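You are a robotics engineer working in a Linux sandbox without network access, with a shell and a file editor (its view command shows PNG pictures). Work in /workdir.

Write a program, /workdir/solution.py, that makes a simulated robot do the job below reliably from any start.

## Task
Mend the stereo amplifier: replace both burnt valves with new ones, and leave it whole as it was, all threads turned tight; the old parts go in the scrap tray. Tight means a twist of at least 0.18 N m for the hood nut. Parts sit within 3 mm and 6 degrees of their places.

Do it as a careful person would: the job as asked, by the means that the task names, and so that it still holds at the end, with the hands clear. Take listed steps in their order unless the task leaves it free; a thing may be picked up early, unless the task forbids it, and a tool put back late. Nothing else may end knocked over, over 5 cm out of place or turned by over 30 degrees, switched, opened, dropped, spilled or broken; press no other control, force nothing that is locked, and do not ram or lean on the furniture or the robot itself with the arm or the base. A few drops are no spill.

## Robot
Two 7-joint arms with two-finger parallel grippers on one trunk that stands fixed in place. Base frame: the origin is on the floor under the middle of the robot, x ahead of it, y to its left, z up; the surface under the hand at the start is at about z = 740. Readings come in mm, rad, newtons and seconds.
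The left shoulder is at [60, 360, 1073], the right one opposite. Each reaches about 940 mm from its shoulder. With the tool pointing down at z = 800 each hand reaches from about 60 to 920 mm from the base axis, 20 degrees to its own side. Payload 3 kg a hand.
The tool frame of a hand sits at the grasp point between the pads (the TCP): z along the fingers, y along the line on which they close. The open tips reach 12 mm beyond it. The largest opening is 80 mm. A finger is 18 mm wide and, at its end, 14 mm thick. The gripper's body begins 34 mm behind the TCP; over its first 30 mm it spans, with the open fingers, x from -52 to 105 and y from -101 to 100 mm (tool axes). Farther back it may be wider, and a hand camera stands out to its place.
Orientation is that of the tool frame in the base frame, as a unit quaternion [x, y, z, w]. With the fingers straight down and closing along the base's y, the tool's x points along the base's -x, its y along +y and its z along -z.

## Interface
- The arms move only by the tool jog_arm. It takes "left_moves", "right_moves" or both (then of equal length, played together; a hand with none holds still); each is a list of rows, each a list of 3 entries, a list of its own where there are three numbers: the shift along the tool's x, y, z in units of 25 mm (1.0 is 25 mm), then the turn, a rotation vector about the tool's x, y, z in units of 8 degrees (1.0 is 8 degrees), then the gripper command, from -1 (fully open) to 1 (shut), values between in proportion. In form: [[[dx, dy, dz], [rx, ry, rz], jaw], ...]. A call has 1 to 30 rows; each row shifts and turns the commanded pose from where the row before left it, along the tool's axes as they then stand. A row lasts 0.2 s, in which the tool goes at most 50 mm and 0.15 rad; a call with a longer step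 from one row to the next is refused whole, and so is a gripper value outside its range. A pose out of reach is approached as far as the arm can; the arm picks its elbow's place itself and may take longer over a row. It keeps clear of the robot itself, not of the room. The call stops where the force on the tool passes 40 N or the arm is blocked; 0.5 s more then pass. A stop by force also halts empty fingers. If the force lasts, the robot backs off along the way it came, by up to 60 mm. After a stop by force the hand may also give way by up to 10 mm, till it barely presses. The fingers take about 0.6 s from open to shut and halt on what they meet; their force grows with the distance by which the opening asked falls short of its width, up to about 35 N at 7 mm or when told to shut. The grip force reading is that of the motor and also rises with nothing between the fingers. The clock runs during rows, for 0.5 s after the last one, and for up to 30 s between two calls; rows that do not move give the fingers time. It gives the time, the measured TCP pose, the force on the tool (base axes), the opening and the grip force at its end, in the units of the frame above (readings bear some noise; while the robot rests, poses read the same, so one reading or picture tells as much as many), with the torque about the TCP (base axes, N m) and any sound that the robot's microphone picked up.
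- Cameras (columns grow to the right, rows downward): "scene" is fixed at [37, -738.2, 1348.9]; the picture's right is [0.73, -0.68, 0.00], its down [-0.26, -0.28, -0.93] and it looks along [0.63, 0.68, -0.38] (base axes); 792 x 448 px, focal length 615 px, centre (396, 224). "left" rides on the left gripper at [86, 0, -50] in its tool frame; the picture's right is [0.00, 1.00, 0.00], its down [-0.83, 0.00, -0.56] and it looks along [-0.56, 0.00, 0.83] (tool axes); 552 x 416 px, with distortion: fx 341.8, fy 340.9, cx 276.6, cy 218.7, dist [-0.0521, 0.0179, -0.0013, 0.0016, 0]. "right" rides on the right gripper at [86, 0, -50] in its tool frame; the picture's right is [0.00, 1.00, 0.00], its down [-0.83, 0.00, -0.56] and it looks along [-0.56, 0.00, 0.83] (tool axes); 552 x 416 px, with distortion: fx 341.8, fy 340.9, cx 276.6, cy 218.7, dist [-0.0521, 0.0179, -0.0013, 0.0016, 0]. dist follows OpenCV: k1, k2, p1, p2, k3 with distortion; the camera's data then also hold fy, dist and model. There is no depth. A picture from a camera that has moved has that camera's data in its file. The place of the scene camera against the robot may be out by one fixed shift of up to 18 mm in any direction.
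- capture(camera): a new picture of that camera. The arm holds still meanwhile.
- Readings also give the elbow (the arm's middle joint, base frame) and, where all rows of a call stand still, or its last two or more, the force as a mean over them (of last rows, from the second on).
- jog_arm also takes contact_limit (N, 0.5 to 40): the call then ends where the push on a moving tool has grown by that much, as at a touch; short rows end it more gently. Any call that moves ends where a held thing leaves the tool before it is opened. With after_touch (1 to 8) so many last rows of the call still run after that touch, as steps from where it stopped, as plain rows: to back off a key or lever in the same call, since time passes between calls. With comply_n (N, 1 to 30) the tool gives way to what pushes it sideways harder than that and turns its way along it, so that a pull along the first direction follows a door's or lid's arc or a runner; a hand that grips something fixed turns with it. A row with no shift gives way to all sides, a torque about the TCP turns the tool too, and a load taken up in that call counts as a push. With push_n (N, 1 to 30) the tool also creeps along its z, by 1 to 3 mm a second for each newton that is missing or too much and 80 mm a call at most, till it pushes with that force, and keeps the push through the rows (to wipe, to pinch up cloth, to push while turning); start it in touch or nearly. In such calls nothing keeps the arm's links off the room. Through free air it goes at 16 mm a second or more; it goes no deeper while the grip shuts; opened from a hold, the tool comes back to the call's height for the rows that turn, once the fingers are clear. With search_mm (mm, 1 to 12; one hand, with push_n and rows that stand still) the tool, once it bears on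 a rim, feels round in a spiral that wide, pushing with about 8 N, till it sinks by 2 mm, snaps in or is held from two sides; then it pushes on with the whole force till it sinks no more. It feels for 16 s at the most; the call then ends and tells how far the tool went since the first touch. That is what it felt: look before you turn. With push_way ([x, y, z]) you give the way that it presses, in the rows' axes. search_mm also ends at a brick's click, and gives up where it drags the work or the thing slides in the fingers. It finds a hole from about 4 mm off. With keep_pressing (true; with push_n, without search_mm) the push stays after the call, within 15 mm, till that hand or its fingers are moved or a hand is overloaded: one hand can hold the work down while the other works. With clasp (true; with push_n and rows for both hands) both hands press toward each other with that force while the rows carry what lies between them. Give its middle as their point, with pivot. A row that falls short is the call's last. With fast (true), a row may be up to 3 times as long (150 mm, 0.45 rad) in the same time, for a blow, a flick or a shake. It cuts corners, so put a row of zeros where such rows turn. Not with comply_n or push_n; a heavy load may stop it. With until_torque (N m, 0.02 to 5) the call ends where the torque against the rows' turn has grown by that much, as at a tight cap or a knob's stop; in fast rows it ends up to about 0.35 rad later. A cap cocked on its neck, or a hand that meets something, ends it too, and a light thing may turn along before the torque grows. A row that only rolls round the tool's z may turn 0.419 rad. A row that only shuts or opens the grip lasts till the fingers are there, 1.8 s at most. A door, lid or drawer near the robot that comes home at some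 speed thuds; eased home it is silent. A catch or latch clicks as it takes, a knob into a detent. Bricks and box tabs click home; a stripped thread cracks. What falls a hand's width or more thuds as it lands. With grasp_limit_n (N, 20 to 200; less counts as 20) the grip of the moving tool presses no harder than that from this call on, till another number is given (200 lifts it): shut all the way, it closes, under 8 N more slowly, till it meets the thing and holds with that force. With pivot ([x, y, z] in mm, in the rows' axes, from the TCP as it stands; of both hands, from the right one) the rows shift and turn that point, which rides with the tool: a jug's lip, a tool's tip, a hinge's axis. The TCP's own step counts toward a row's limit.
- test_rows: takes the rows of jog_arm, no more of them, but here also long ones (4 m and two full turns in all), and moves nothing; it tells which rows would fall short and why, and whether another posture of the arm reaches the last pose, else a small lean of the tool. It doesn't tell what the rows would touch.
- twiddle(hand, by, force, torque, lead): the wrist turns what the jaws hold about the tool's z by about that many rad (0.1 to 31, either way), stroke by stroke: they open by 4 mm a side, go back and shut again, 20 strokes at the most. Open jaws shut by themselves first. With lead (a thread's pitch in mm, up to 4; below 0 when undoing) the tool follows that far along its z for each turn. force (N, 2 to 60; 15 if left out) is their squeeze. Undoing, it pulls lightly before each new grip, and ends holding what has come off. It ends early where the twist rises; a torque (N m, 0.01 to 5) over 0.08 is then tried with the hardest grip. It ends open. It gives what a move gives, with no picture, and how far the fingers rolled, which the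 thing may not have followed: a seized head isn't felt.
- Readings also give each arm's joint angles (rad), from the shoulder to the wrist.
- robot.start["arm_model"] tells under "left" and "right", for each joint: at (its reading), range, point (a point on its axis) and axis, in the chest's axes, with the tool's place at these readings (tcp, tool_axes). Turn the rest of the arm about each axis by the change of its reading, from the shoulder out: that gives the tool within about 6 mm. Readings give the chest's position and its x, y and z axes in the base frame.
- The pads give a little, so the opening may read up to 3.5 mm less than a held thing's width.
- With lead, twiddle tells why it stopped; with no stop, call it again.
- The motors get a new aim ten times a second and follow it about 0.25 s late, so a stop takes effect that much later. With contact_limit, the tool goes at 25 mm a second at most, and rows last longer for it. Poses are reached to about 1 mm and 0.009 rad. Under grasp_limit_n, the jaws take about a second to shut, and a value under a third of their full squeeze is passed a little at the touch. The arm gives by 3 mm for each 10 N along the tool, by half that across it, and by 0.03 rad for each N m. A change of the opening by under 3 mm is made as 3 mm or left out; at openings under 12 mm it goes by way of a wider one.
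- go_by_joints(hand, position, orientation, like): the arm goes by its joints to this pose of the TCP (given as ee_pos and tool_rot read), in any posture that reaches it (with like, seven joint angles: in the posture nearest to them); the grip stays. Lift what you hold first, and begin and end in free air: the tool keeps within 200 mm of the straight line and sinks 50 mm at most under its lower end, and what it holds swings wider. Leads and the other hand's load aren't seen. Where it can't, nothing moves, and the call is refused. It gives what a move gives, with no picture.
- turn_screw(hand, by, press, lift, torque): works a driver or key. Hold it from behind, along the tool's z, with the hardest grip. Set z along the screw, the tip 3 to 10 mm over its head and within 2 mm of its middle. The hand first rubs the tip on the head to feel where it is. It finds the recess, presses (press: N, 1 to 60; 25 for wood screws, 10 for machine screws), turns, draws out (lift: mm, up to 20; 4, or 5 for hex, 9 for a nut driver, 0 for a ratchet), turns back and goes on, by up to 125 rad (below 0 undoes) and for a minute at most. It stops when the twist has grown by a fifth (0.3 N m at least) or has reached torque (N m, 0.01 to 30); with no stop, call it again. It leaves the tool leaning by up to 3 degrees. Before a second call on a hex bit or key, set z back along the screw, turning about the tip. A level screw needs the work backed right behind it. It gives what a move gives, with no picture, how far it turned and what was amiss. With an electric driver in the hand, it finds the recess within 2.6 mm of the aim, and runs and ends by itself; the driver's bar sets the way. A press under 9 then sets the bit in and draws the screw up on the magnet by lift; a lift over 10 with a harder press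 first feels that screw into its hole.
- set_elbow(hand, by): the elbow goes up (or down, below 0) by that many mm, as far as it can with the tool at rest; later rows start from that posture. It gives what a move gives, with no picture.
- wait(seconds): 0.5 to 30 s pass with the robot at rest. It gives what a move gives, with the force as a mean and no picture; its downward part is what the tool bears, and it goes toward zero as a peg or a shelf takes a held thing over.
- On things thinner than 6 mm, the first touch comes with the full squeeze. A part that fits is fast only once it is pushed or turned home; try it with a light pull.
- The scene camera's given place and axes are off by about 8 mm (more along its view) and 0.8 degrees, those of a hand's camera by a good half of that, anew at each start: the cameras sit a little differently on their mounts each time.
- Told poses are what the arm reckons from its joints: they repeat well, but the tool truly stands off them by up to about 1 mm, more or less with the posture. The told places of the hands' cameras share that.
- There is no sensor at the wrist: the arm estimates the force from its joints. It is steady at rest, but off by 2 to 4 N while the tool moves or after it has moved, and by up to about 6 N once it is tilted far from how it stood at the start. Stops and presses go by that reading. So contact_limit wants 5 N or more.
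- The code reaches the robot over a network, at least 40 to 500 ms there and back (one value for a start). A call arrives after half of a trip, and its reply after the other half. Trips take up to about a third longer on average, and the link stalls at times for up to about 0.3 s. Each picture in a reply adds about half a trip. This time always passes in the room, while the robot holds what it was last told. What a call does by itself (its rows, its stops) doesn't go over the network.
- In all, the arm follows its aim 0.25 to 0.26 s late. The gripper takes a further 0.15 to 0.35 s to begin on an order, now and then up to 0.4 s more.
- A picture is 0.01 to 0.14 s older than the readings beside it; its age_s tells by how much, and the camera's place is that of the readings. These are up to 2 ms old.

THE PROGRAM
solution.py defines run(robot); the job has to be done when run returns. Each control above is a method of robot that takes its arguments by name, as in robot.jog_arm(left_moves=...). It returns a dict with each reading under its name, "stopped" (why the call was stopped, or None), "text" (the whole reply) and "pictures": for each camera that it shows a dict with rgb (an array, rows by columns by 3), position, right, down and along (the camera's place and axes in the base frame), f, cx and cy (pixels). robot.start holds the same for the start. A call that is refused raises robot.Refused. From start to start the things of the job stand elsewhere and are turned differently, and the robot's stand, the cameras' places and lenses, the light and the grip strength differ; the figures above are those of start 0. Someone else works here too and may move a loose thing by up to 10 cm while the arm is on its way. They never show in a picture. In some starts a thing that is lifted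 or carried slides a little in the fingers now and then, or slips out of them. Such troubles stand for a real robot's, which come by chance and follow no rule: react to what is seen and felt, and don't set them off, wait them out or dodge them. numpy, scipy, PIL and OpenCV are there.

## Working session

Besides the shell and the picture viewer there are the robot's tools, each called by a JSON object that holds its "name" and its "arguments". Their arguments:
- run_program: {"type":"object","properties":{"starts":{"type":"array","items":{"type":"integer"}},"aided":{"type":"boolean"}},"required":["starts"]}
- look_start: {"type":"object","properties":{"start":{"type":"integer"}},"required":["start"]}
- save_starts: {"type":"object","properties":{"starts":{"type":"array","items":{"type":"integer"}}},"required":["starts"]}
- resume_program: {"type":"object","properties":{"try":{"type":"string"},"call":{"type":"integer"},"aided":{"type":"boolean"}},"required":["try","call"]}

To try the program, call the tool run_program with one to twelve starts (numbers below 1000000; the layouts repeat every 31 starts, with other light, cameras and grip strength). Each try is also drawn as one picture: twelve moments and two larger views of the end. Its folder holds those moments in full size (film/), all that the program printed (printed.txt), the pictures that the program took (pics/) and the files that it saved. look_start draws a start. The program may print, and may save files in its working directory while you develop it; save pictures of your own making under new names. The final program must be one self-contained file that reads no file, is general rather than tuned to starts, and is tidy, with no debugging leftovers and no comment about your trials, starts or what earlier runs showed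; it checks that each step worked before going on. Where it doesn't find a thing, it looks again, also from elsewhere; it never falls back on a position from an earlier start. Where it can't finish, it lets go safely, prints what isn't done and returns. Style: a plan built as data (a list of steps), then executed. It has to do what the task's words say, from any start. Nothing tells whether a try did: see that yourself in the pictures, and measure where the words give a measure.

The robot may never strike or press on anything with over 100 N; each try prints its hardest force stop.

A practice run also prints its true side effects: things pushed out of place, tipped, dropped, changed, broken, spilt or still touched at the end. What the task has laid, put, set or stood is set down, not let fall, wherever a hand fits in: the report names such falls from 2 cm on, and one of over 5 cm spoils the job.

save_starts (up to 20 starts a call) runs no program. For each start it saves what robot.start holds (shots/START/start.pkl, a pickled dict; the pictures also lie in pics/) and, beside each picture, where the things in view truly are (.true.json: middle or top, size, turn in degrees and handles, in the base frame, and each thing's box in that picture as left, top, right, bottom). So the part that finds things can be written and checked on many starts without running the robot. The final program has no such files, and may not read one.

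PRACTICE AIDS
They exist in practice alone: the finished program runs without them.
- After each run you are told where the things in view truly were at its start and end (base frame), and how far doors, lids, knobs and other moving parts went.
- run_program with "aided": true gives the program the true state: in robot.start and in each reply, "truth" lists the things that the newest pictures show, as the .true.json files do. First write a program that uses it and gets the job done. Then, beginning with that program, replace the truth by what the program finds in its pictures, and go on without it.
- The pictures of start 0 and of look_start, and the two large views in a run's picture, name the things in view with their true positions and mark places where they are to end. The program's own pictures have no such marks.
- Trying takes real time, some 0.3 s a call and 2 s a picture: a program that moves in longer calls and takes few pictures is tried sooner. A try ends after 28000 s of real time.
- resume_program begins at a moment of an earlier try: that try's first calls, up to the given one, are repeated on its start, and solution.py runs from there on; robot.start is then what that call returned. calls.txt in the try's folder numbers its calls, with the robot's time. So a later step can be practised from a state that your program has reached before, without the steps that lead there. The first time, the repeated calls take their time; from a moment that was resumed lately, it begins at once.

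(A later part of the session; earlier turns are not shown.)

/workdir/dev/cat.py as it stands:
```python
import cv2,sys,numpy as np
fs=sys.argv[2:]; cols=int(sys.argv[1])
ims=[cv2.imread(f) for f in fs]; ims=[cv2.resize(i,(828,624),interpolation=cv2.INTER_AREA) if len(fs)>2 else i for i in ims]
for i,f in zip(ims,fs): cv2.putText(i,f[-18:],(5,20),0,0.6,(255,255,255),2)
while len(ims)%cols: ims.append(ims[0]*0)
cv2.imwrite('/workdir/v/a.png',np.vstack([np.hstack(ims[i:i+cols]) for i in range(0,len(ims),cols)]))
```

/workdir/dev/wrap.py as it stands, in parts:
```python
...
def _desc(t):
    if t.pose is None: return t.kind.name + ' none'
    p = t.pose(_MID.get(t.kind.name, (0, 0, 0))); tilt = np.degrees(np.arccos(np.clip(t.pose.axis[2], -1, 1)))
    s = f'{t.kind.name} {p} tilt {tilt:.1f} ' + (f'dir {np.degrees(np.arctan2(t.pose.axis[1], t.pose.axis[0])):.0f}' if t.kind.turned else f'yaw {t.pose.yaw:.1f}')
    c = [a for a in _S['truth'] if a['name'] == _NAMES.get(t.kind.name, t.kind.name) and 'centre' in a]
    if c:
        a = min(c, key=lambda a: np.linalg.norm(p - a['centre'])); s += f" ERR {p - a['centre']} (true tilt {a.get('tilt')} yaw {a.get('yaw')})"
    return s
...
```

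View /workdir/v/a.png

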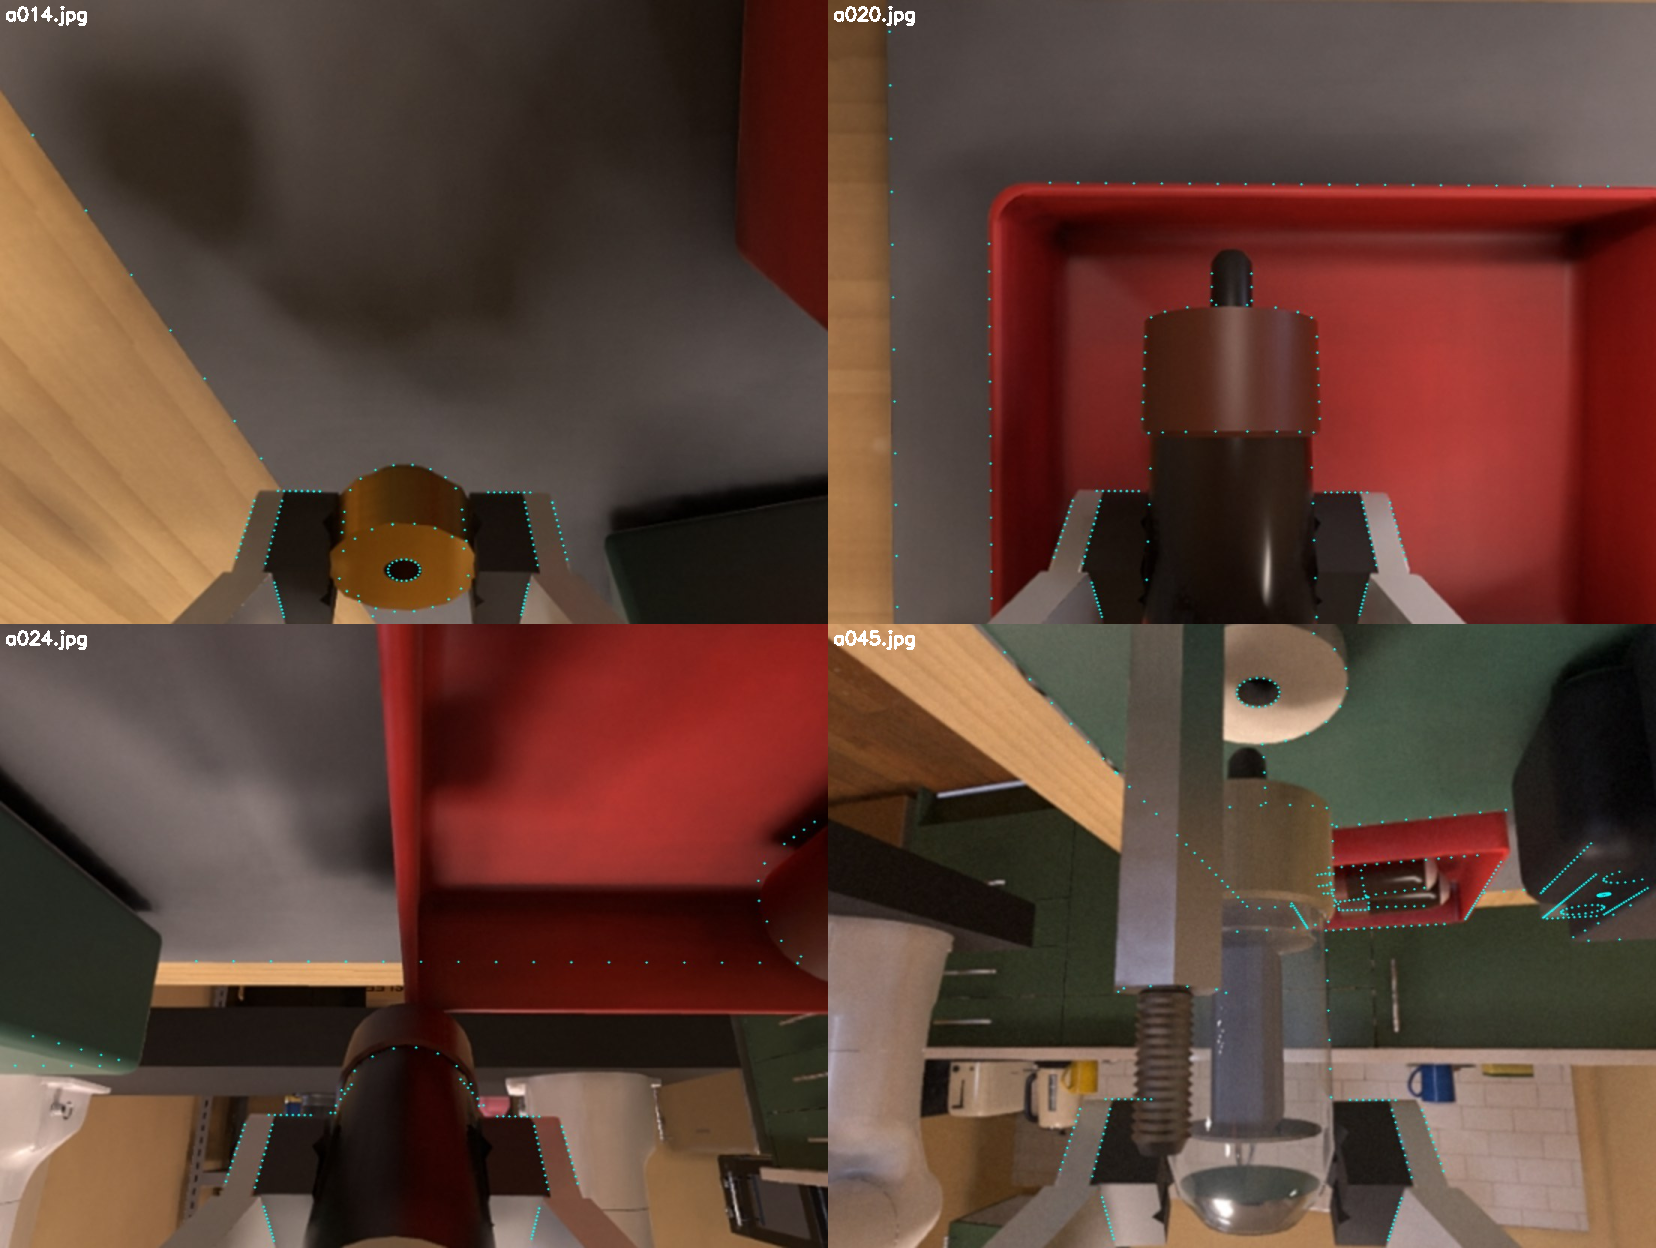

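```bash
cd /workdir && awk '$1>692' runs/018_start5/log.txt | grep -v "   seen" | sed 's/(true tilt/(t/; s/ q \[[^]]*\]//; s/the force on the tool changed by as much.*/contact/' | cut -c1-190 | head -120
```

```text
 695.5  hover left [729.1 278.4 764.2] cost 1.0
 706.9   look 46 left #254 [744.9 304.5 816.4] axis [-24 -39 -89] w 27.3
 706.9     settle OK  0.75/47 e 0.63 c 0.88 new valve [726.8 278.4 800.6] tilt 74.5 dir 59 ERR [-1.2  1.4 -0.4] (t 73 yaw -93.0)
 709.3   hover -> [  2.7   3.5 -16.5] 17.3 deg
 712.9    #256 jog_arm {'left_moves': 12, 'contact_limit': 5} [748.4 308.7 767.6] F [-2.5 -0.2  1. ] w 27.3 | stopped in row 12 (left hand): contact
 714.0   release new valve [728.5 278.9 762.2] tilt 92.0 dir 60 ERR [-1.5  0.9 -0.8] (t 92 yaw -19.0) w 27.3
 718.8   look 47 left #261 [766.7 342.6 806.8] axis [-35 -61 -71] w 43.4
 718.8     settle OK  0.74/46 e 0.47 c 0.82 new valve [728.6 277.1 762.7] tilt 92.0 dir 58 ERR [-1.4 -0.9 -0.3] (t 92 yaw -21.0)
 718.8  approach left new valve [590.3 393.6 763.9] tilt 92.0 dir -29 ERR [-1.7  1.6 -0.1] (t 92 yaw 51.0) lean 75 cost 0.7 [ -3.9   0.  -19. ]
 743.0   look 48 left #266 [586.7 394.3 821.6] axis [-26  14 -96] w 54.2
 743.0     settle OK  0.87/58 e 0.68 c 0.83 new valve [590.3 393.1 763.8] tilt 92.0 dir -29 ERR [-1.7  1.1 -0.2] (t 92 yaw 51.0)
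 748.3    #268 jog_arm {'left_moves': 10, 'contact_limit': 8} [574.6 401.9 768.9] F [-0.4  0.8  1.2] w 54.2 | None |  
 748.3   approach -> True
 752.2   lifted, width 30.7
 752.2  hover left [537.  325.9 764.2] cost 4.3
 756.4   look 49 left #274 [533.9 344.3 798.9] axis [ -5  29 -96] w 30.7
 756.4     settle OK  0.89/39 e 0.69 c 0.52 new valve [536.4 325.9 793.8] tilt 92.5 dir -80 ERR [-0.6  0.9 -0.2] (t 92 yaw 0.0)
 758.2   hover -> [ 0.7 -0.   0.4] 0.6 deg
 761.6    #276 jog_arm {'left_moves': 12, 'contact_limit': 5} [535.  344.4 768.4] F [1.1 0.7 1.1] w 30.7 | stopped in row 12 (left hand): contact
 762.6   release new valve [537.7 325.9 763.5] tilt 92.1 dir -80 ERR [-1.3  0.9  0.5] (t 92 yaw 3.0) w 30.7
 767.5   look 50 left #281 [537.6 328.7 821.6] axis [ -5  28 -96] w 46.8
 767.5     settle OK  0.85/58 e 0.66 c 0.69 new valve [537.9 325.8 763.4] tilt 92.0 dir -79 ERR [-1.1  0.8  0.4] (t 92 yaw 0.0)
 767.5  approach right new valve [537.9 325.8 763.4] tilt 92.0 dir -79 ERR [-1.1  0.8  0.4] (t 92 yaw 0.0) lean 45 cost 1.6 [-2.8  0.   8.8]
 786.0   look 51 right #289 [547.9 277.8 803.8] axis [-14  72 -68] w 49.9
 786.0     settle OK  0.90/48 e 0.62 c 0.95 new valve [538.  325.1 764.4] tilt 92.0 dir -79 ERR [-1.   0.1  1.4] (t 92 yaw 0.0)
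 791.3    #291 jog_arm {'right_moves': 10, 'contact_limit': 8} [541.2 316.9 766.8] F [0.2 0.1 3.6] w 41.9 | None |  
 791.3   approach -> True
 794.7   lifted, width 27.9
 794.7  hover right [603.1  11.4 834.7] cost 2.1
 805.5   look 52 right #298 [604.3   9.  871.7] axis [-27  66 -71] w 27.9
 805.5     settle OK  0.93/44 e 0.68 c 0.46 new valve [603.2  12.3 864.1] tilt 0.4 dir -89 ERR [-0.8  0.3  1.1] (t 0 yaw -78.0)
 805.5     settle OK  0.82/121 e 0.50 c 0.30 amplifier [631.   52.4 818.2] tilt 0.0 yaw 0.1 ERR [-1.   0.4  1.2] (t 0 yaw -90.0)
 807.5   hover -> [ 0.1 -1.7 -0.7] 0.4 deg
 809.1    #300 jog_arm {'right_moves': 4, 'contact_limit': 6} [605.6   6.9 857.9] F [3.8 0.7 0.8] w 27.9 | None |  
 813.6    #301 jog_arm {'right_moves': 5, 'push_n': 22, 'search_mm': 4} [605.4   6.8 842.2] F [1.  0.  3.3] w 27.9 | stopped in row 5 (right hand): it sank and bears again, or is held from t
 813.6   release new valve [603.4  10.4 834.8] tilt 0.7 dir -48 ERR [-0.6  0.4  0.8] (t 0 yaw -78.0) w 27.9
 818.4   look 53 right #305 [619.7 -29.7 880.3] axis [-27  66 -70] w 44.0
 818.4     settle OK  0.85/36 e 0.53 c 0.95 new valve [603.1  10.6 834.1] tilt 1.7 dir -79 ERR [-0.9  0.6  0.1] (t 0 yaw -78.0)
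 818.4   seated right socket 1.2 mm 1.7 deg
 818.4 STEP plug a new valve into the left socket #305
 818.4  approach left new valve [728.6 277.1 762.7] tilt 92.0 dir 58 ERR [-1.4 -0.9 -1.3] (t 92 yaw -21.0) lean 45 cost 1.8 [-4.9  0.  18.9]
 834.0   look 54 left #312 [759.1 327.8 803.6] axis [-39 -62 -68] w 49.6
 834.0     settle OK  0.78/46 e 0.63 c 0.86 new valve [728.8 277.3 762.9] tilt 92.0 dir 58 ERR [-1.2 -0.7 -1.1] (t 92 yaw -21.0)
 839.2    #314 jog_arm {'left_moves': 10, 'contact_limit': 8} [739.5 293.1 768. ] F [-1.6  1.7 -0.3] w 49.6 | None |  
 839.2   approach -> True
 842.9   lifted, width 27.9
 842.9  hover left [602.9  94.4 835.2] cost 2.4
 852.8   look 55 left #321 [605.8  98.7 883. ] axis [-35 -61 -71] w 27.9
 852.8     settle OK  0.84/46 e 0.60 c 0.69 new valve [602.7  95.8 865.9] tilt 1.1 dir 16 ERR [-0.3  1.8  0.9] (t 1 yaw 72.0)
 852.8     settle OK  0.77/114 e 0.44 c 0.55 amplifier [630.9  52.9 817.3] tilt 0.0 yaw 0.1 ERR [-1.1  0.9  0.3] (t 0 yaw -90.0)
 854.8   hover -> [ 0.2 -1.  -2.7] 1.2 deg
 856.4    #323 jog_arm {'left_moves': 4, 'contact_limit': 6} [605.3  97.5 865.9] F [-1.4  1.4 -0.1] w 27.9 | None |  
 860.8    #324 jog_arm {'left_moves': 5, 'push_n': 22, 'search_mm': 4} [606.2  98.6 851.9] F [-1.8 -0.1 -1.7] w 27.9 | stopped in row 5 (left hand): it sank and bears again, or is held from 
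 860.8   release new valve [603.3  95.7 834.8] tilt 0.5 dir 41 ERR [-0.7  1.7  0.8] (t 0 yaw 72.0) w 27.9
 865.6   look 56 left #328 [624.9 132.8 890.5] axis [-34 -62 -71] w 44.0
 865.6     settle OK  0.85/44 e 0.54 c 0.93 new valve [603.7  96.6 834. ] tilt 0.1 dir 171 ERR [-0.3  2.6 -0. ] (t 0 yaw 73.0)
 865.6   seated left socket 2.0 mm 0.1 deg
 865.6 STEP put the hood back on #328
 865.6  approach right hood [ 777.9 -297.9  758.9] tilt 0.1 yaw 0.1 ERR [-1.1  1.1  0.9] (t 0 yaw -90.0) lean 0 cost 0.7 [ 0.  0. -7.]
 880.1   look 57 right #335 [ 777.3 -297.4  816.5] axis [   0    0 -100] w 66.0
 880.1     settle OK  0.98/144 e 0.94 c 1.00 hood [ 777.6 -298.1  758.8] tilt 0.1 yaw 0.1 ERR [-1.4  0.9  0.8] (t 0 yaw -90.0)
 885.4    #337 jog_arm {'right_moves': 10, 'contact_limit': 8} [ 778.1 -297.6  761.7] F [-0.3  0.7  0.1] w 66.0 | None |  
 885.4   approach -> True
 889.4   lifted, width 44.0
 889.4  hover right [602.9  52.9 873.3] cost 0.7
 896.4   look 58 right #343 [602.3  52.8 890.2] axis [   0    0 -100] w 44.0
 896.4     settle OK  0.85/75 e 0.64 c 0.70 hood [602.8  52.2 887.3] tilt 0.1 yaw 0.3 ERR [-0.2  1.2  0.3] (t 0 yaw -90.0)
 896.4     settle BAD 0.51/167 e 0.17 c 0.26 amplifier [631.1  52.5 817.6] tilt 0.0 yaw 0.4 ERR [-0.9  0.5  0.6] (t 0 yaw -90.0)
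 896.4    NOT SEEN amplifier [630.9  52.9 817.3] tilt 0.0 yaw 0.1 ERR [-1.1  0.9  0.3] (t 0 yaw -90.0) moved 0.0 mm 0.0 deg
 896.4 PRINT While trying to put the hood back on: the amplifier is not where it was.
 896.4  recover
 899.1  hover right [ 778.5 -297.5  769.2] cost 2.5
 907.5   look 59 right #348 [ 777.5 -296.9  791.7] axis [   0    0 -100] w 44.0
 907.5     settle OK  0.76/73 e 0.61 c 0.68 hood [ 777.8 -297.1  789.1] tilt 0.3 yaw -0.2 ERR [-1.2  1.9  0.1] (t 0 yaw -90.0)
 909.3   hover -> [ 0.1 -0.4 -0.3] 0.4 deg
 912.6    #350 jog_arm {'right_moves': 12, 'contact_limit': 5} [ 779.1 -297.2  761.9] F [0.6 0.3 0.4] w 44.0 | stopped in row 12 (right hand): contact
 913.6   release hood [ 778.4 -297.4  759.9] tilt 0.3 yaw -0.2 ERR [-0.6  1.6  0.9] (t 0 yaw -90.0) w 44.0
 918.5   look 60 right #355 [ 777.7 -297.   817.3] axis [   1    1 -100] w 59.8
 918.5     settle OK  0.97/144 e 0.92 c 1.00 hood [ 778.5 -297.3  758.9] tilt 0.3 yaw -0.2 ERR [-0.5  1.7  0.9] (t 0 yaw -90.0)
 918.5  approach right hood [ 778.5 -297.3  758.9] tilt 0.3 yaw -0.2 ERR [-0.5  1.7  0.9] (t 0 yaw -90.0) lean 0 cost 0.8 [ 0.  0. -7.]
 923.6   look 61 right #360 [ 778.3 -297.9  817.5] axis [   1    1 -100] w 66.0
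 923.6     settle OK  0.98/144 e 0.94 c 1.00 hood [ 778.2 -297.3  759. ] tilt 0.2 yaw -0.1 ERR [-0.8  1.7  1. ] (t 0 yaw -90.0)
 928.8    #362 jog_arm {'right_moves': 10, 'contact_limit': 8} [ 778.9 -298.1  762.3] F [0.6 0.3 0.6] w 66.0 | None |  
 928.8   approach -> True
 932.7   lifted, width 44.0
 932.7  hover right [602.9  52.9 873.3] cost 0.8
 939.7   look 62 right #368 [601.3  51.8 889.7] axis [   1    0 -100] w 44.0
 939.7     settle OK  0.84/79 e 0.62 c 0.71 hood [601.7  52.2 886.1] tilt 0.8 yaw 0.2 ERR [-0.3  1.2  0.1] (t 0 yaw -90.0)
 939.7     settle BAD 0.49/169 e 0.19 c 0.24 amplifier [631.   52.7 817.6] tilt 0.0 yaw 0.2 ERR [-1.   0.7  0.6] (t 0 yaw -90.0)
 939.7    NOT SEEN amplifier [630.9  52.9 817.3] tilt 0.0 yaw 0.1 ERR [-1.1  0.9  0.3] (t 0 yaw -90.0) moved 0.0 mm 0.0 deg
 939.7 PRINT While trying to put the hood back on: the amplifier is not where it was.
 939.7  recover
 942.4  hover right [ 778.5 -297.5  769.2] cost 1.8
 949.8   look 63 right #373 [ 778.4 -297.7  793. ] axis [  -1    0 -100] w 44.0
 949.8     settle OK  0.73/79 e 0.64 c 0.69 hood [ 778.6 -297.4  789.7] tilt 0.9 yaw 0.3 ERR [-0.4  1.6  0.7] (t 1 yaw -90.0)
 951.5   hover -> [ 0.1  0.1 -0.3] 0.7 deg
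 954.9    #375 jog_arm {'right_moves': 12, 'contact_limit': 5} [ 780.4 -297.5  762.8] F [ 0.1 -1.  -1.9] w 44.0 | stopped in row 12 (right hand): contact
 955.9   release hood [ 779.8 -297.2  760.1] tilt 0.3 yaw 0.3 ERR [-0.2  1.8  1.1] (t 0 yaw -90.0) w 44.0
 960.7   look 64 right #380 [ 778.2 -297.2  818.1] axis [   0   -1 -100] w 59.8
 960.7     settle OK  0.97/144 e 0.93 c 1.00 hood [ 779.5 -297.4  758.8] tilt 0.3 yaw 0.3 ERR [-0.5  1.6  0.8] (t 0 yaw -90.0)
 960.7  approach right hood [ 779.5 -297.4  758.8] tilt 0.3 yaw 0.3 ERR [-0.5  1.6  0.8] (t 0 yaw -90.0) lean 0 cost 1.0 [ 0.  0. -7.]
 965.7   look 65 right #385 [ 778.9 -298.   817.1] axis [   0   -1 -100] w 66.0
 965.7     settle OK  0.98/144 e 0.93 c 1.00 hood [ 779.4 -297.2  758.7] tilt 0.3 yaw 0.3 ERR [-0.6  1.8  0.7] (t 0 yaw -90.0)
 970.9    #387 jog_arm {'right_moves': 10, 'contact_limit': 8} [ 779.7 -297.2  762.2] F [0.1 0.1 0.8] w 66.0 | None |  
 970.9   approach -> True
 974.9   lifted, width 44.0
 974.9  hover right [602.9  52.9 873.3] cost 1.0
 981.9   look 66 right #393 [601.8  51.9 890.1] axis [   0    0 -100] w 44.0
 981.9     settle OK  0.81/79 e 0.61 c 0.70 hood [602.2  51.6 886.6] tilt 0.4 yaw 0.4 ERR [-0.8  1.6  0.6] (t 0 yaw -90.0)
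 981.9     settle BAD 0.52/168 e 0.18 c 0.25 amplifier [631.1  52.7 817.7] tilt 0.0 yaw 0.3 ERR [-0.9  0.7  0.7] (t 0 yaw -90.0)
 981.9    NOT SEEN amplifier [630.9  52.9 817.3] tilt 0.0 yaw 0.1 ERR [-1.1  0.9  0.3] (t 0 yaw -90.0) moved 0.0 mm 0.0 deg
 981.9 PRINT While trying to put the hood back on: the amplifier is not where it was.
 981.9  recover
 984.4  hover right [ 778.5 -297.5  769.2] cost 1.9
 992.0   look 67 right #398 [ 775.9 -297.4  791.7] axis [  -1   -1 -100] w 44.0
 992.0     settle OK  0.75/79 e 0.66 c 0.70 hood [ 776.2 -298.1  788.5] tilt 1.1 yaw -0.1 ERR [-0.8  0.9  0.5] (t 1 yaw -90.0)
 993.8   hover -> [ 0.   0.4 -0.3] 0.6 deg
 996.9    #400 jog_arm {'right_moves': 12, 'contact_limit': 5} [ 780.  -297.8  763. ] F [-0.1  0.1  0.8] w 44.0 | stopped in row 12 (right hand): contact
 998.0   release hood [ 779.5 -298.1  760.2] tilt 0.3 yaw -0.1 ERR [-0.5  0.9  1.2] (t 0 yaw -90.0) w 44.0
1002.7   look 68 right #405 [ 778.7 -297.   818.1] axis [   0   -1 -100] w 59.8
```

```bash
cd /workdir && awk '$1>290' runs/018_start23/log.txt | grep -v "   seen" | grep -v "contact_limit': 8\|approach ->"| sed 's/(true tilt/(t/; s/ q \[[^]]*\]//; s/the force on the tool changed by as much.*/contact/' | cut -c1-190 | head -110
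```

```text
 305.9    #72 twiddle {'hand': 'right', 'by': -31, 'force': 25, 'lead': np.float64(-1.0)} [653.5   2.2 900.2] F [ 0.5 -0.1 -0.7] w 24.5 | it has come off its thread and is still held |  -9.2
 308.9   lifted, width 24.3
 308.9  recover
 310.5  hover right [ 813.6 -190.9  756.8] cost 0.7
 319.3   look 14 right #79 [ 812.6 -191.5  793.3] axis [   0    0 -100] w 24.3
 319.3     settle OK  0.67/47 e 0.70 c 1.00 nut [ 817.4 -180.3  778.7] tilt 5.8 dir -129 ERR [ 6.4 10.7 -5.3] (t 0 yaw -93.0)
 321.2   hover -> [ -3.9 -10.    8.5] 5.8 deg
 324.4    #81 jog_arm {'right_moves': 12, 'contact_limit': 5} [ 808.3 -201.2  766.2] F [-0.1  1.1  0.7] w 24.3 | None |  
 325.3   release nut [ 813.9 -191.1  752. ] tilt 0.3 dir -74 ERR [ 5.9  9.9 -6. ] (t 6 yaw -94.0) w 24.3
 330.1   look 15 right #86 [ 814.2 -197.1  822.9] axis [ -7  -7 -99] w 40.3
 330.1     settle OK  0.85/58 e 0.85 c 0.78 nut [ 808.3 -203.1  757.2] tilt 0.0 dir -64 ERR [ 1.3 -1.1  1.2] (t 0 yaw -94.0)
 330.1 STEP take off the hood and set it aside #86
 330.1  approach right hood [655.    1.3 863.3] tilt 0.0 yaw 0.1 ERR [ 1.  -0.7  1.3] (t 0 yaw -90.0) lean 0 cost 0.0 [ 0.  0. -7.]
 338.7   look 16 right #91 [657.    1.8 922.8] axis [   0    0 -100] w 66.2
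 338.7     settle OK  0.92/136 e 0.70 c 0.45 hood [654.9   1.8 863.1] tilt 0.0 yaw 0.1 ERR [ 0.9 -0.2  1.1] (t 0 yaw -90.0)
 347.6   lifted, width 43.8
 347.6  hover right [ 829.8 -350.9  769.8] cost 1.8
 354.3   look 17 right #99 [ 830.2 -351.   792.7] axis [   0    0 -100] w 43.8
 354.3     settle OK  0.82/55 e 0.50 c 0.76 hood [ 829.7 -351.   789.1] tilt 0.2 yaw 0.1 ERR [ 0.7 -0.   1.1] (t 0 yaw -90.0)
 356.0   hover -> [0.5 0.1 0.2] 0.4 deg
 359.3    #101 jog_arm {'right_moves': 12, 'contact_limit': 5} [ 829.2 -351.3  761.9] F [-0.2  1.7  2.5] w 43.8 | stopped in row 12 (right hand): contact
 360.4   release hood [ 830.2 -351.1  759.7] tilt 0.2 yaw 0.1 ERR [ 1.2 -0.1  0.7] (t 0 yaw -90.0) w 43.8
 365.2   look 18 right #106 [ 830.7 -350.5  818.6] axis [  -1    0 -100] w 59.8
 365.2     settle OK  1.00/144 e 0.93 c 1.00 hood [ 830.2 -350.8  759.1] tilt 0.2 yaw 0.2 ERR [1.2 0.2 1.1] (t 0 yaw -90.0)
 365.2 STEP put the right burnt valve in the scrap tray #106
 365.2  approach right burnt valve [655.1 -40.7 834.8] tilt 0.0 dir 141 ERR [ 1.1 -0.7  0.8] (t 0 yaw -90.0) lean 45 cost 0.5 [ 0.  0. 14.]
 382.6   look 19 right #111 [675.  -73.6 888.8] axis [-36  61 -70] w 49.8
 382.6     settle OK  0.92/44 e 0.46 c 0.53 burnt valve [653.6 -38.7 833.8] tilt 0.0 dir 142 ERR [-0.4  1.3 -0.2] (t 0 yaw -90.0)
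 391.6    #115 jog_arm {'right_moves': 6} [652.3 -38.9 901.2] F [ 0.8  1.  -3.4] w 27.8 | None | pop 
 391.6   lifted, width 27.8
 391.6  hover right [ 679.1 -302.7  771.9] cost 2.2
 398.8   look 20 right #119 [ 693.3 -302.8  805. ] axis [-54   0 -84] w 27.8
 398.8     settle OK  0.79/42 e 0.70 c 0.43 burnt valve [ 680.4 -302.8  801.4] tilt 81.0 dir 1 ERR [ 1.4  0.2 -1.6] (t 77 yaw 111.0)
 398.8     settle OK  0.98/34 e 0.91 c 0.79 tray [ 677.2 -281.   766.5] tilt 0.0 yaw 0.1 ERR [-1.8 -3.   1.5] (t 0 yaw -90.0)
 400.8   hover -> [-3.7 -2.5  0.7] 3.4 deg
 403.9    #121 jog_arm {'right_moves': 12, 'contact_limit': 5} [ 688.5 -305.3  776.7] F [1.9 1.8 1.4] w 27.8 | stopped in row 11 (right hand): contact
 404.8   release burnt valve [ 677.3 -304.9  773.9] tilt 78.0 dir -0 ERR [ 1.3  0.1 -1.1] (t 74 yaw 114.0) w 27.8
 409.6   look 21 right #126 [ 717.2 -305.7  826.2] axis [-50   2 -87] w 43.8
 409.6     settle OK  0.86/46 e 0.53 c 0.23 burnt valve [ 678.5 -298.1  769.5] tilt 86.1 dir -2 ERR [ 1.5 -1.1  2.5] (t 93 yaw 88.0)
 409.6 STEP put the left burnt valve in the scrap tray #126
 409.6  approach right burnt valve [654.9  43.3 834.8] tilt 0.0 dir 141 ERR [ 0.9 -0.7  0.8] (t 0 yaw -90.0) lean -15 cost 0.2 [ 0.  0. 14.]
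 427.4   look 22 right #131 [657.6  56.6 901.3] axis [-10 -24 -97] w 49.8
 427.4     settle OK  0.90/42 e 0.55 c 0.80 burnt valve [655.2  43.6 835.3] tilt 0.0 dir 140 ERR [ 1.2 -0.4  1.3] (t 0 yaw -90.0)
 436.3    #135 jog_arm {'right_moves': 6} [653.5  43.6 903.4] F [0.3 1.4 0.3] w 27.8 | None | pop 
 436.3   lifted, width 27.8
 436.3  hover right [ 666.9 -245.   786.8] cost 3.8
 444.4   look 23 right #139 [ 678.9 -245.7  827.3] axis [-58  -1 -82] w 27.8
 444.4     settle OK  0.89/34 e 0.31 c 0.21 burnt valve [ 669.4 -246.5  817.8] tilt 76.5 dir 0 ERR [ 3.4 -0.5  0.8] (t 50 yaw 33.0)
 444.4     settle BAD 0.54/48 e 0.39 c 0.39 tray [ 689.3 -267.8  769.3] tilt 0.0 yaw 6.7 ERR [10.3 10.2  4.3] (t 0 yaw -90.0)
 444.4    NOT SEEN tray [ 677.2 -281.   766.5] tilt 0.0 yaw 0.1 ERR [-1.8 -3.   1.5] (t 0 yaw -90.0) moved 0.0 mm 0.0 deg
 444.4 PRINT While trying to put the left burnt valve in the scrap tray: the tray is not where it was.
 444.4  recover
 448.0  hover right [ 667.2 -206.2  769.4] cost 1.7
 450.4    #142 jog_arm {'right_moves': 4} [ 675.5 -210.8  814.1] F [ 1.3 -4.  12.3] w 27.7 | None |  
 451.8    #143 jog_arm {'right_moves': 3} [ 675.6 -210.9  814. ] F [ 2.6 -2.6 12.1] w 27.7 | None |  
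 451.8   look 24 right #144 [ 677.1 -210.8  815.4] axis [-45  17 -88] w 27.7
 451.8     settle OK  0.71/34 e 0.29 c 0.18 burnt valve [ 656.3 -203.6  802.5] tilt 72.8 dir -20 ERR [-8.7  3.4 -2.5] (t 48 yaw 13.0)
 453.8   hover -> [12.1 -4.6  3.4] 2.9 deg
 455.7    #146 jog_arm {'right_moves': 10, 'contact_limit': 5} [ 685.5 -211.5  796.9] F [0.2 0.8 0.5] w 27.7 | stopped in row 5 (right hand): contact
 456.7   release burnt valve [ 666.9 -204.5  784.3] tilt 69.8 dir -20 ERR [-9.1  3.5 -3.7] (t 45 yaw 13.0) w 27.7
 461.4   look 25 right #151 [ 708.9 -219.8  848. ] axis [-40  15 -90] w 43.7
 461.4     settle BAD 0.32/8 e 0.20 c 0.31 burnt valve [ 647.4 -200.3  784.2] tilt 73.1 dir -15 ERR [-35.6   2.7  17.2] (t 92 yaw 99.0)
 461.4    NOT SEEN burnt valve [ 666.9 -204.5  784.3] tilt 69.8 dir -20 ERR [-16.1  -1.5  17.3] (t 92 yaw 99.0) moved 0.0 mm 0.0 deg
 461.4     settle OK  0.58/47 e 0.41 c 0.34 burnt valve [ 635.2 -235.   752.8] tilt 99.8 dir -177 ERR [-43.8   1.  -14.2] (t 92 yaw -96.0)
 466.6   look 26 right #155 [ 734.2 -301.1 1002. ] axis [   0    0 -100] w 43.7
 472.2   look 27 right #159 [ 677.7 -278.8 1009.5] axis [-13 -23 -97] w 43.7
 472.2     settle OK  0.99/148 e 0.91 c 0.81 tray [ 676.3 -258.6  766.7] tilt 0.0 yaw -6.0 ERR [ 1.3 -0.6  1.7] (t 0 yaw -96.0)
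 472.2 STEP plug a new valve into the right socket #159
 472.2  approach right new valve [586.6 239.2 763.3] tilt 92.0 dir 173 ERR [ 1.6 -1.8  0.3] (t 93 yaw 96.0) lean 45 cost 1.6 [-2.8  0.   8.8]
 490.2   look 28 right #164 [537.1 245.1 803.2] axis [ 73  -9 -68] w 49.8
 490.2     settle OK  0.82/50 e 0.59 c 0.74 new valve [586.2 239.8 765.4] tilt 92.0 dir 173 ERR [ 1.2 -1.2  2.4] (t 93 yaw 96.0)
 498.7   lifted, width 27.8
 498.7  hover right [655.1 -40.7 834.8] cost 2.0
 506.6   look 29 right #172 [655.6 -42.6 872.2] axis [-36  61 -71] w 27.8
 506.6     settle BAD 0.96/42 e 0.81 c 0.20 new valve [653.1 -39.7 862. ] tilt 0.6 dir 158 ERR [ 1.1 -0.7  1. ] (t 0 yaw -47.0)
 506.6    NOT SEEN new valve [654.2 -40.3 862.4] tilt 0.0 dir 83 ERR [ 2.2 -1.3  1.4] (t 0 yaw -47.0) moved 0.0 mm 0.0 deg
 506.6 PRINT While trying to plug a new valve into the right socket: the new valve is not clearly seen in the hand.
 506.6  recover
 509.7  hover right [589.2 256.9 764.8] cost 2.5
 521.7   look 30 right #178 [591.2 246.5 796.6] axis [-10  72 -68] w 27.8
 521.7     settle OK  0.96/44 e 0.81 c 0.70 new valve [589.5 256.8 793.1] tilt 92.6 dir -79 ERR [ 1.5 -0.2  1.1] (t 92 yaw -163.0)
 523.4   hover -> [-0.1 -0.5  1.4] 1.1 deg
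 526.7    #180 jog_arm {'right_moves': 12, 'contact_limit': 5} [590.  245.8 766.9] F [0.7 0.2 0.9] w 27.8 | stopped in row 12 (right hand): contact
 527.6   release new valve [589.9 256.2 764.5] tilt 92.0 dir -80 ERR [ 1.9 -0.8  0.5] (t 91 yaw -166.0) w 27.8
 532.4   look 31 right #185 [596.5 206.4 806.2] axis [ -9  72 -69] w 43.8
 532.4     settle OK  0.77/50 e 0.57 c 0.73 new valve [590.8 255.8 764.7] tilt 92.0 dir -80 ERR [ 1.8 -1.2  1.7] (t 92 yaw -160.0)
 532.4  approach right new valve [590.8 255.8 764.7] tilt 92.0 dir -80 ERR [ 1.8 -1.2  1.7] (t 92 yaw -160.0) lean 45 cost 1.0 [-2.8  0.   8.8]
 546.2   look 32 right #190 [598.5 207.3 804.5] axis [-12  72 -68] w 49.9
 546.2     settle OK  0.80/50 e 0.57 c 0.76 new valve [590.7 255.7 764.9] tilt 92.0 dir -80 ERR [ 1.7 -1.3  1.9] (t 92 yaw -160.0)
 555.2   lifted, width 27.8
 555.2  hover right [655.1 -40.7 834.8] cost 1.4
 566.2   look 33 right #199 [655.7 -43.6 872.3] axis [-35  61 -71] w 27.8
 566.2     settle BAD 0.98/42 e 0.75 c 0.18 new valve [653.9 -41.4 862.7] tilt 0.3 dir 123 ERR [ 0.9 -0.4  1.7] (t 1 yaw -50.0)
 566.2    NOT SEEN new valve [654.5 -41.4 862.9] tilt 0.6 dir 127 ERR [ 1.5 -0.4  1.9] (t 1 yaw -50.0) moved 0.0 mm 0.0 deg
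 566.2 PRINT While trying to plug a new valve into the right socket: the new valve is not clearly seen in the hand.
 566.2  recover
 569.4  hover right [589.2 256.9 764.8] cost 2.0
 581.3   look 34 right #205 [590.3 248.2 798.4] axis [-12  72 -68] w 27.8
 581.3     settle OK  0.93/42 e 0.77 c 0.75 new valve [588.4 258.2 795.7] tilt 93.3 dir -79 ERR [ 1.4 -0.8  0.7] (t 92 yaw -158.0)
 583.0   hover -> [ 0.1 -0.6  0.8] 1.2 deg
 586.4    #207 jog_arm {'right_moves': 12, 'contact_limit': 5} [588.9 246.7 765.7] F [ 0.6 -0.2 -1.3] w 27.8 | stopped in row 12 (right hand): contact
 587.4   release new valve [589.2 255.9 764.5] tilt 92.0 dir -80 ERR [ 1.2 -0.1  1.5] (t 91 yaw -164.0) w 27.8
 592.1   look 35 right #212 [597.2 207.  805.5] axis [-12  71 -70] w 43.8
 592.1     settle OK  0.81/50 e 0.55 c 0.72 new valve [588.9 254.8 764.9] tilt 92.0 dir -80 ERR [ 0.9 -1.2  1.9] (t 92 yaw -160.0)
 592.1  approach right new valve [588.9 254.8 764.9] tilt 92.0 dir -80 ERR [ 0.9 -1.2  1.9] (t 92 yaw -160.0) lean 45 cost 0.9 [-2.8  0.   8.8]
 606.9   look 36 right #217 [598.  206.  805.1] axis [-13  72 -69] w 49.9
 606.9     settle OK  0.84/50 e 0.58 c 0.74 new valve [588.9 255.1 764.7] tilt 92.0 dir -80 ERR [ 0.9 -0.9  1.7] (t 92 yaw -160.0)
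 615.4   lifted, width 27.8
 615.4  hover right [655.1 -40.7 834.8] cost 1.3
 626.5   look 37 right #226 [655.9 -43.  872.3] axis [-36  61 -71] w 27.8
```

```bash
cd /workdir/runs/018_start5 && python ../../dev/cat.py 2 a021.jpg a030.jpg a041.jpg a043.jpg ../018_start23/a025.jpg ../018_start23/a029.jpg
```

```text
(no output)
```

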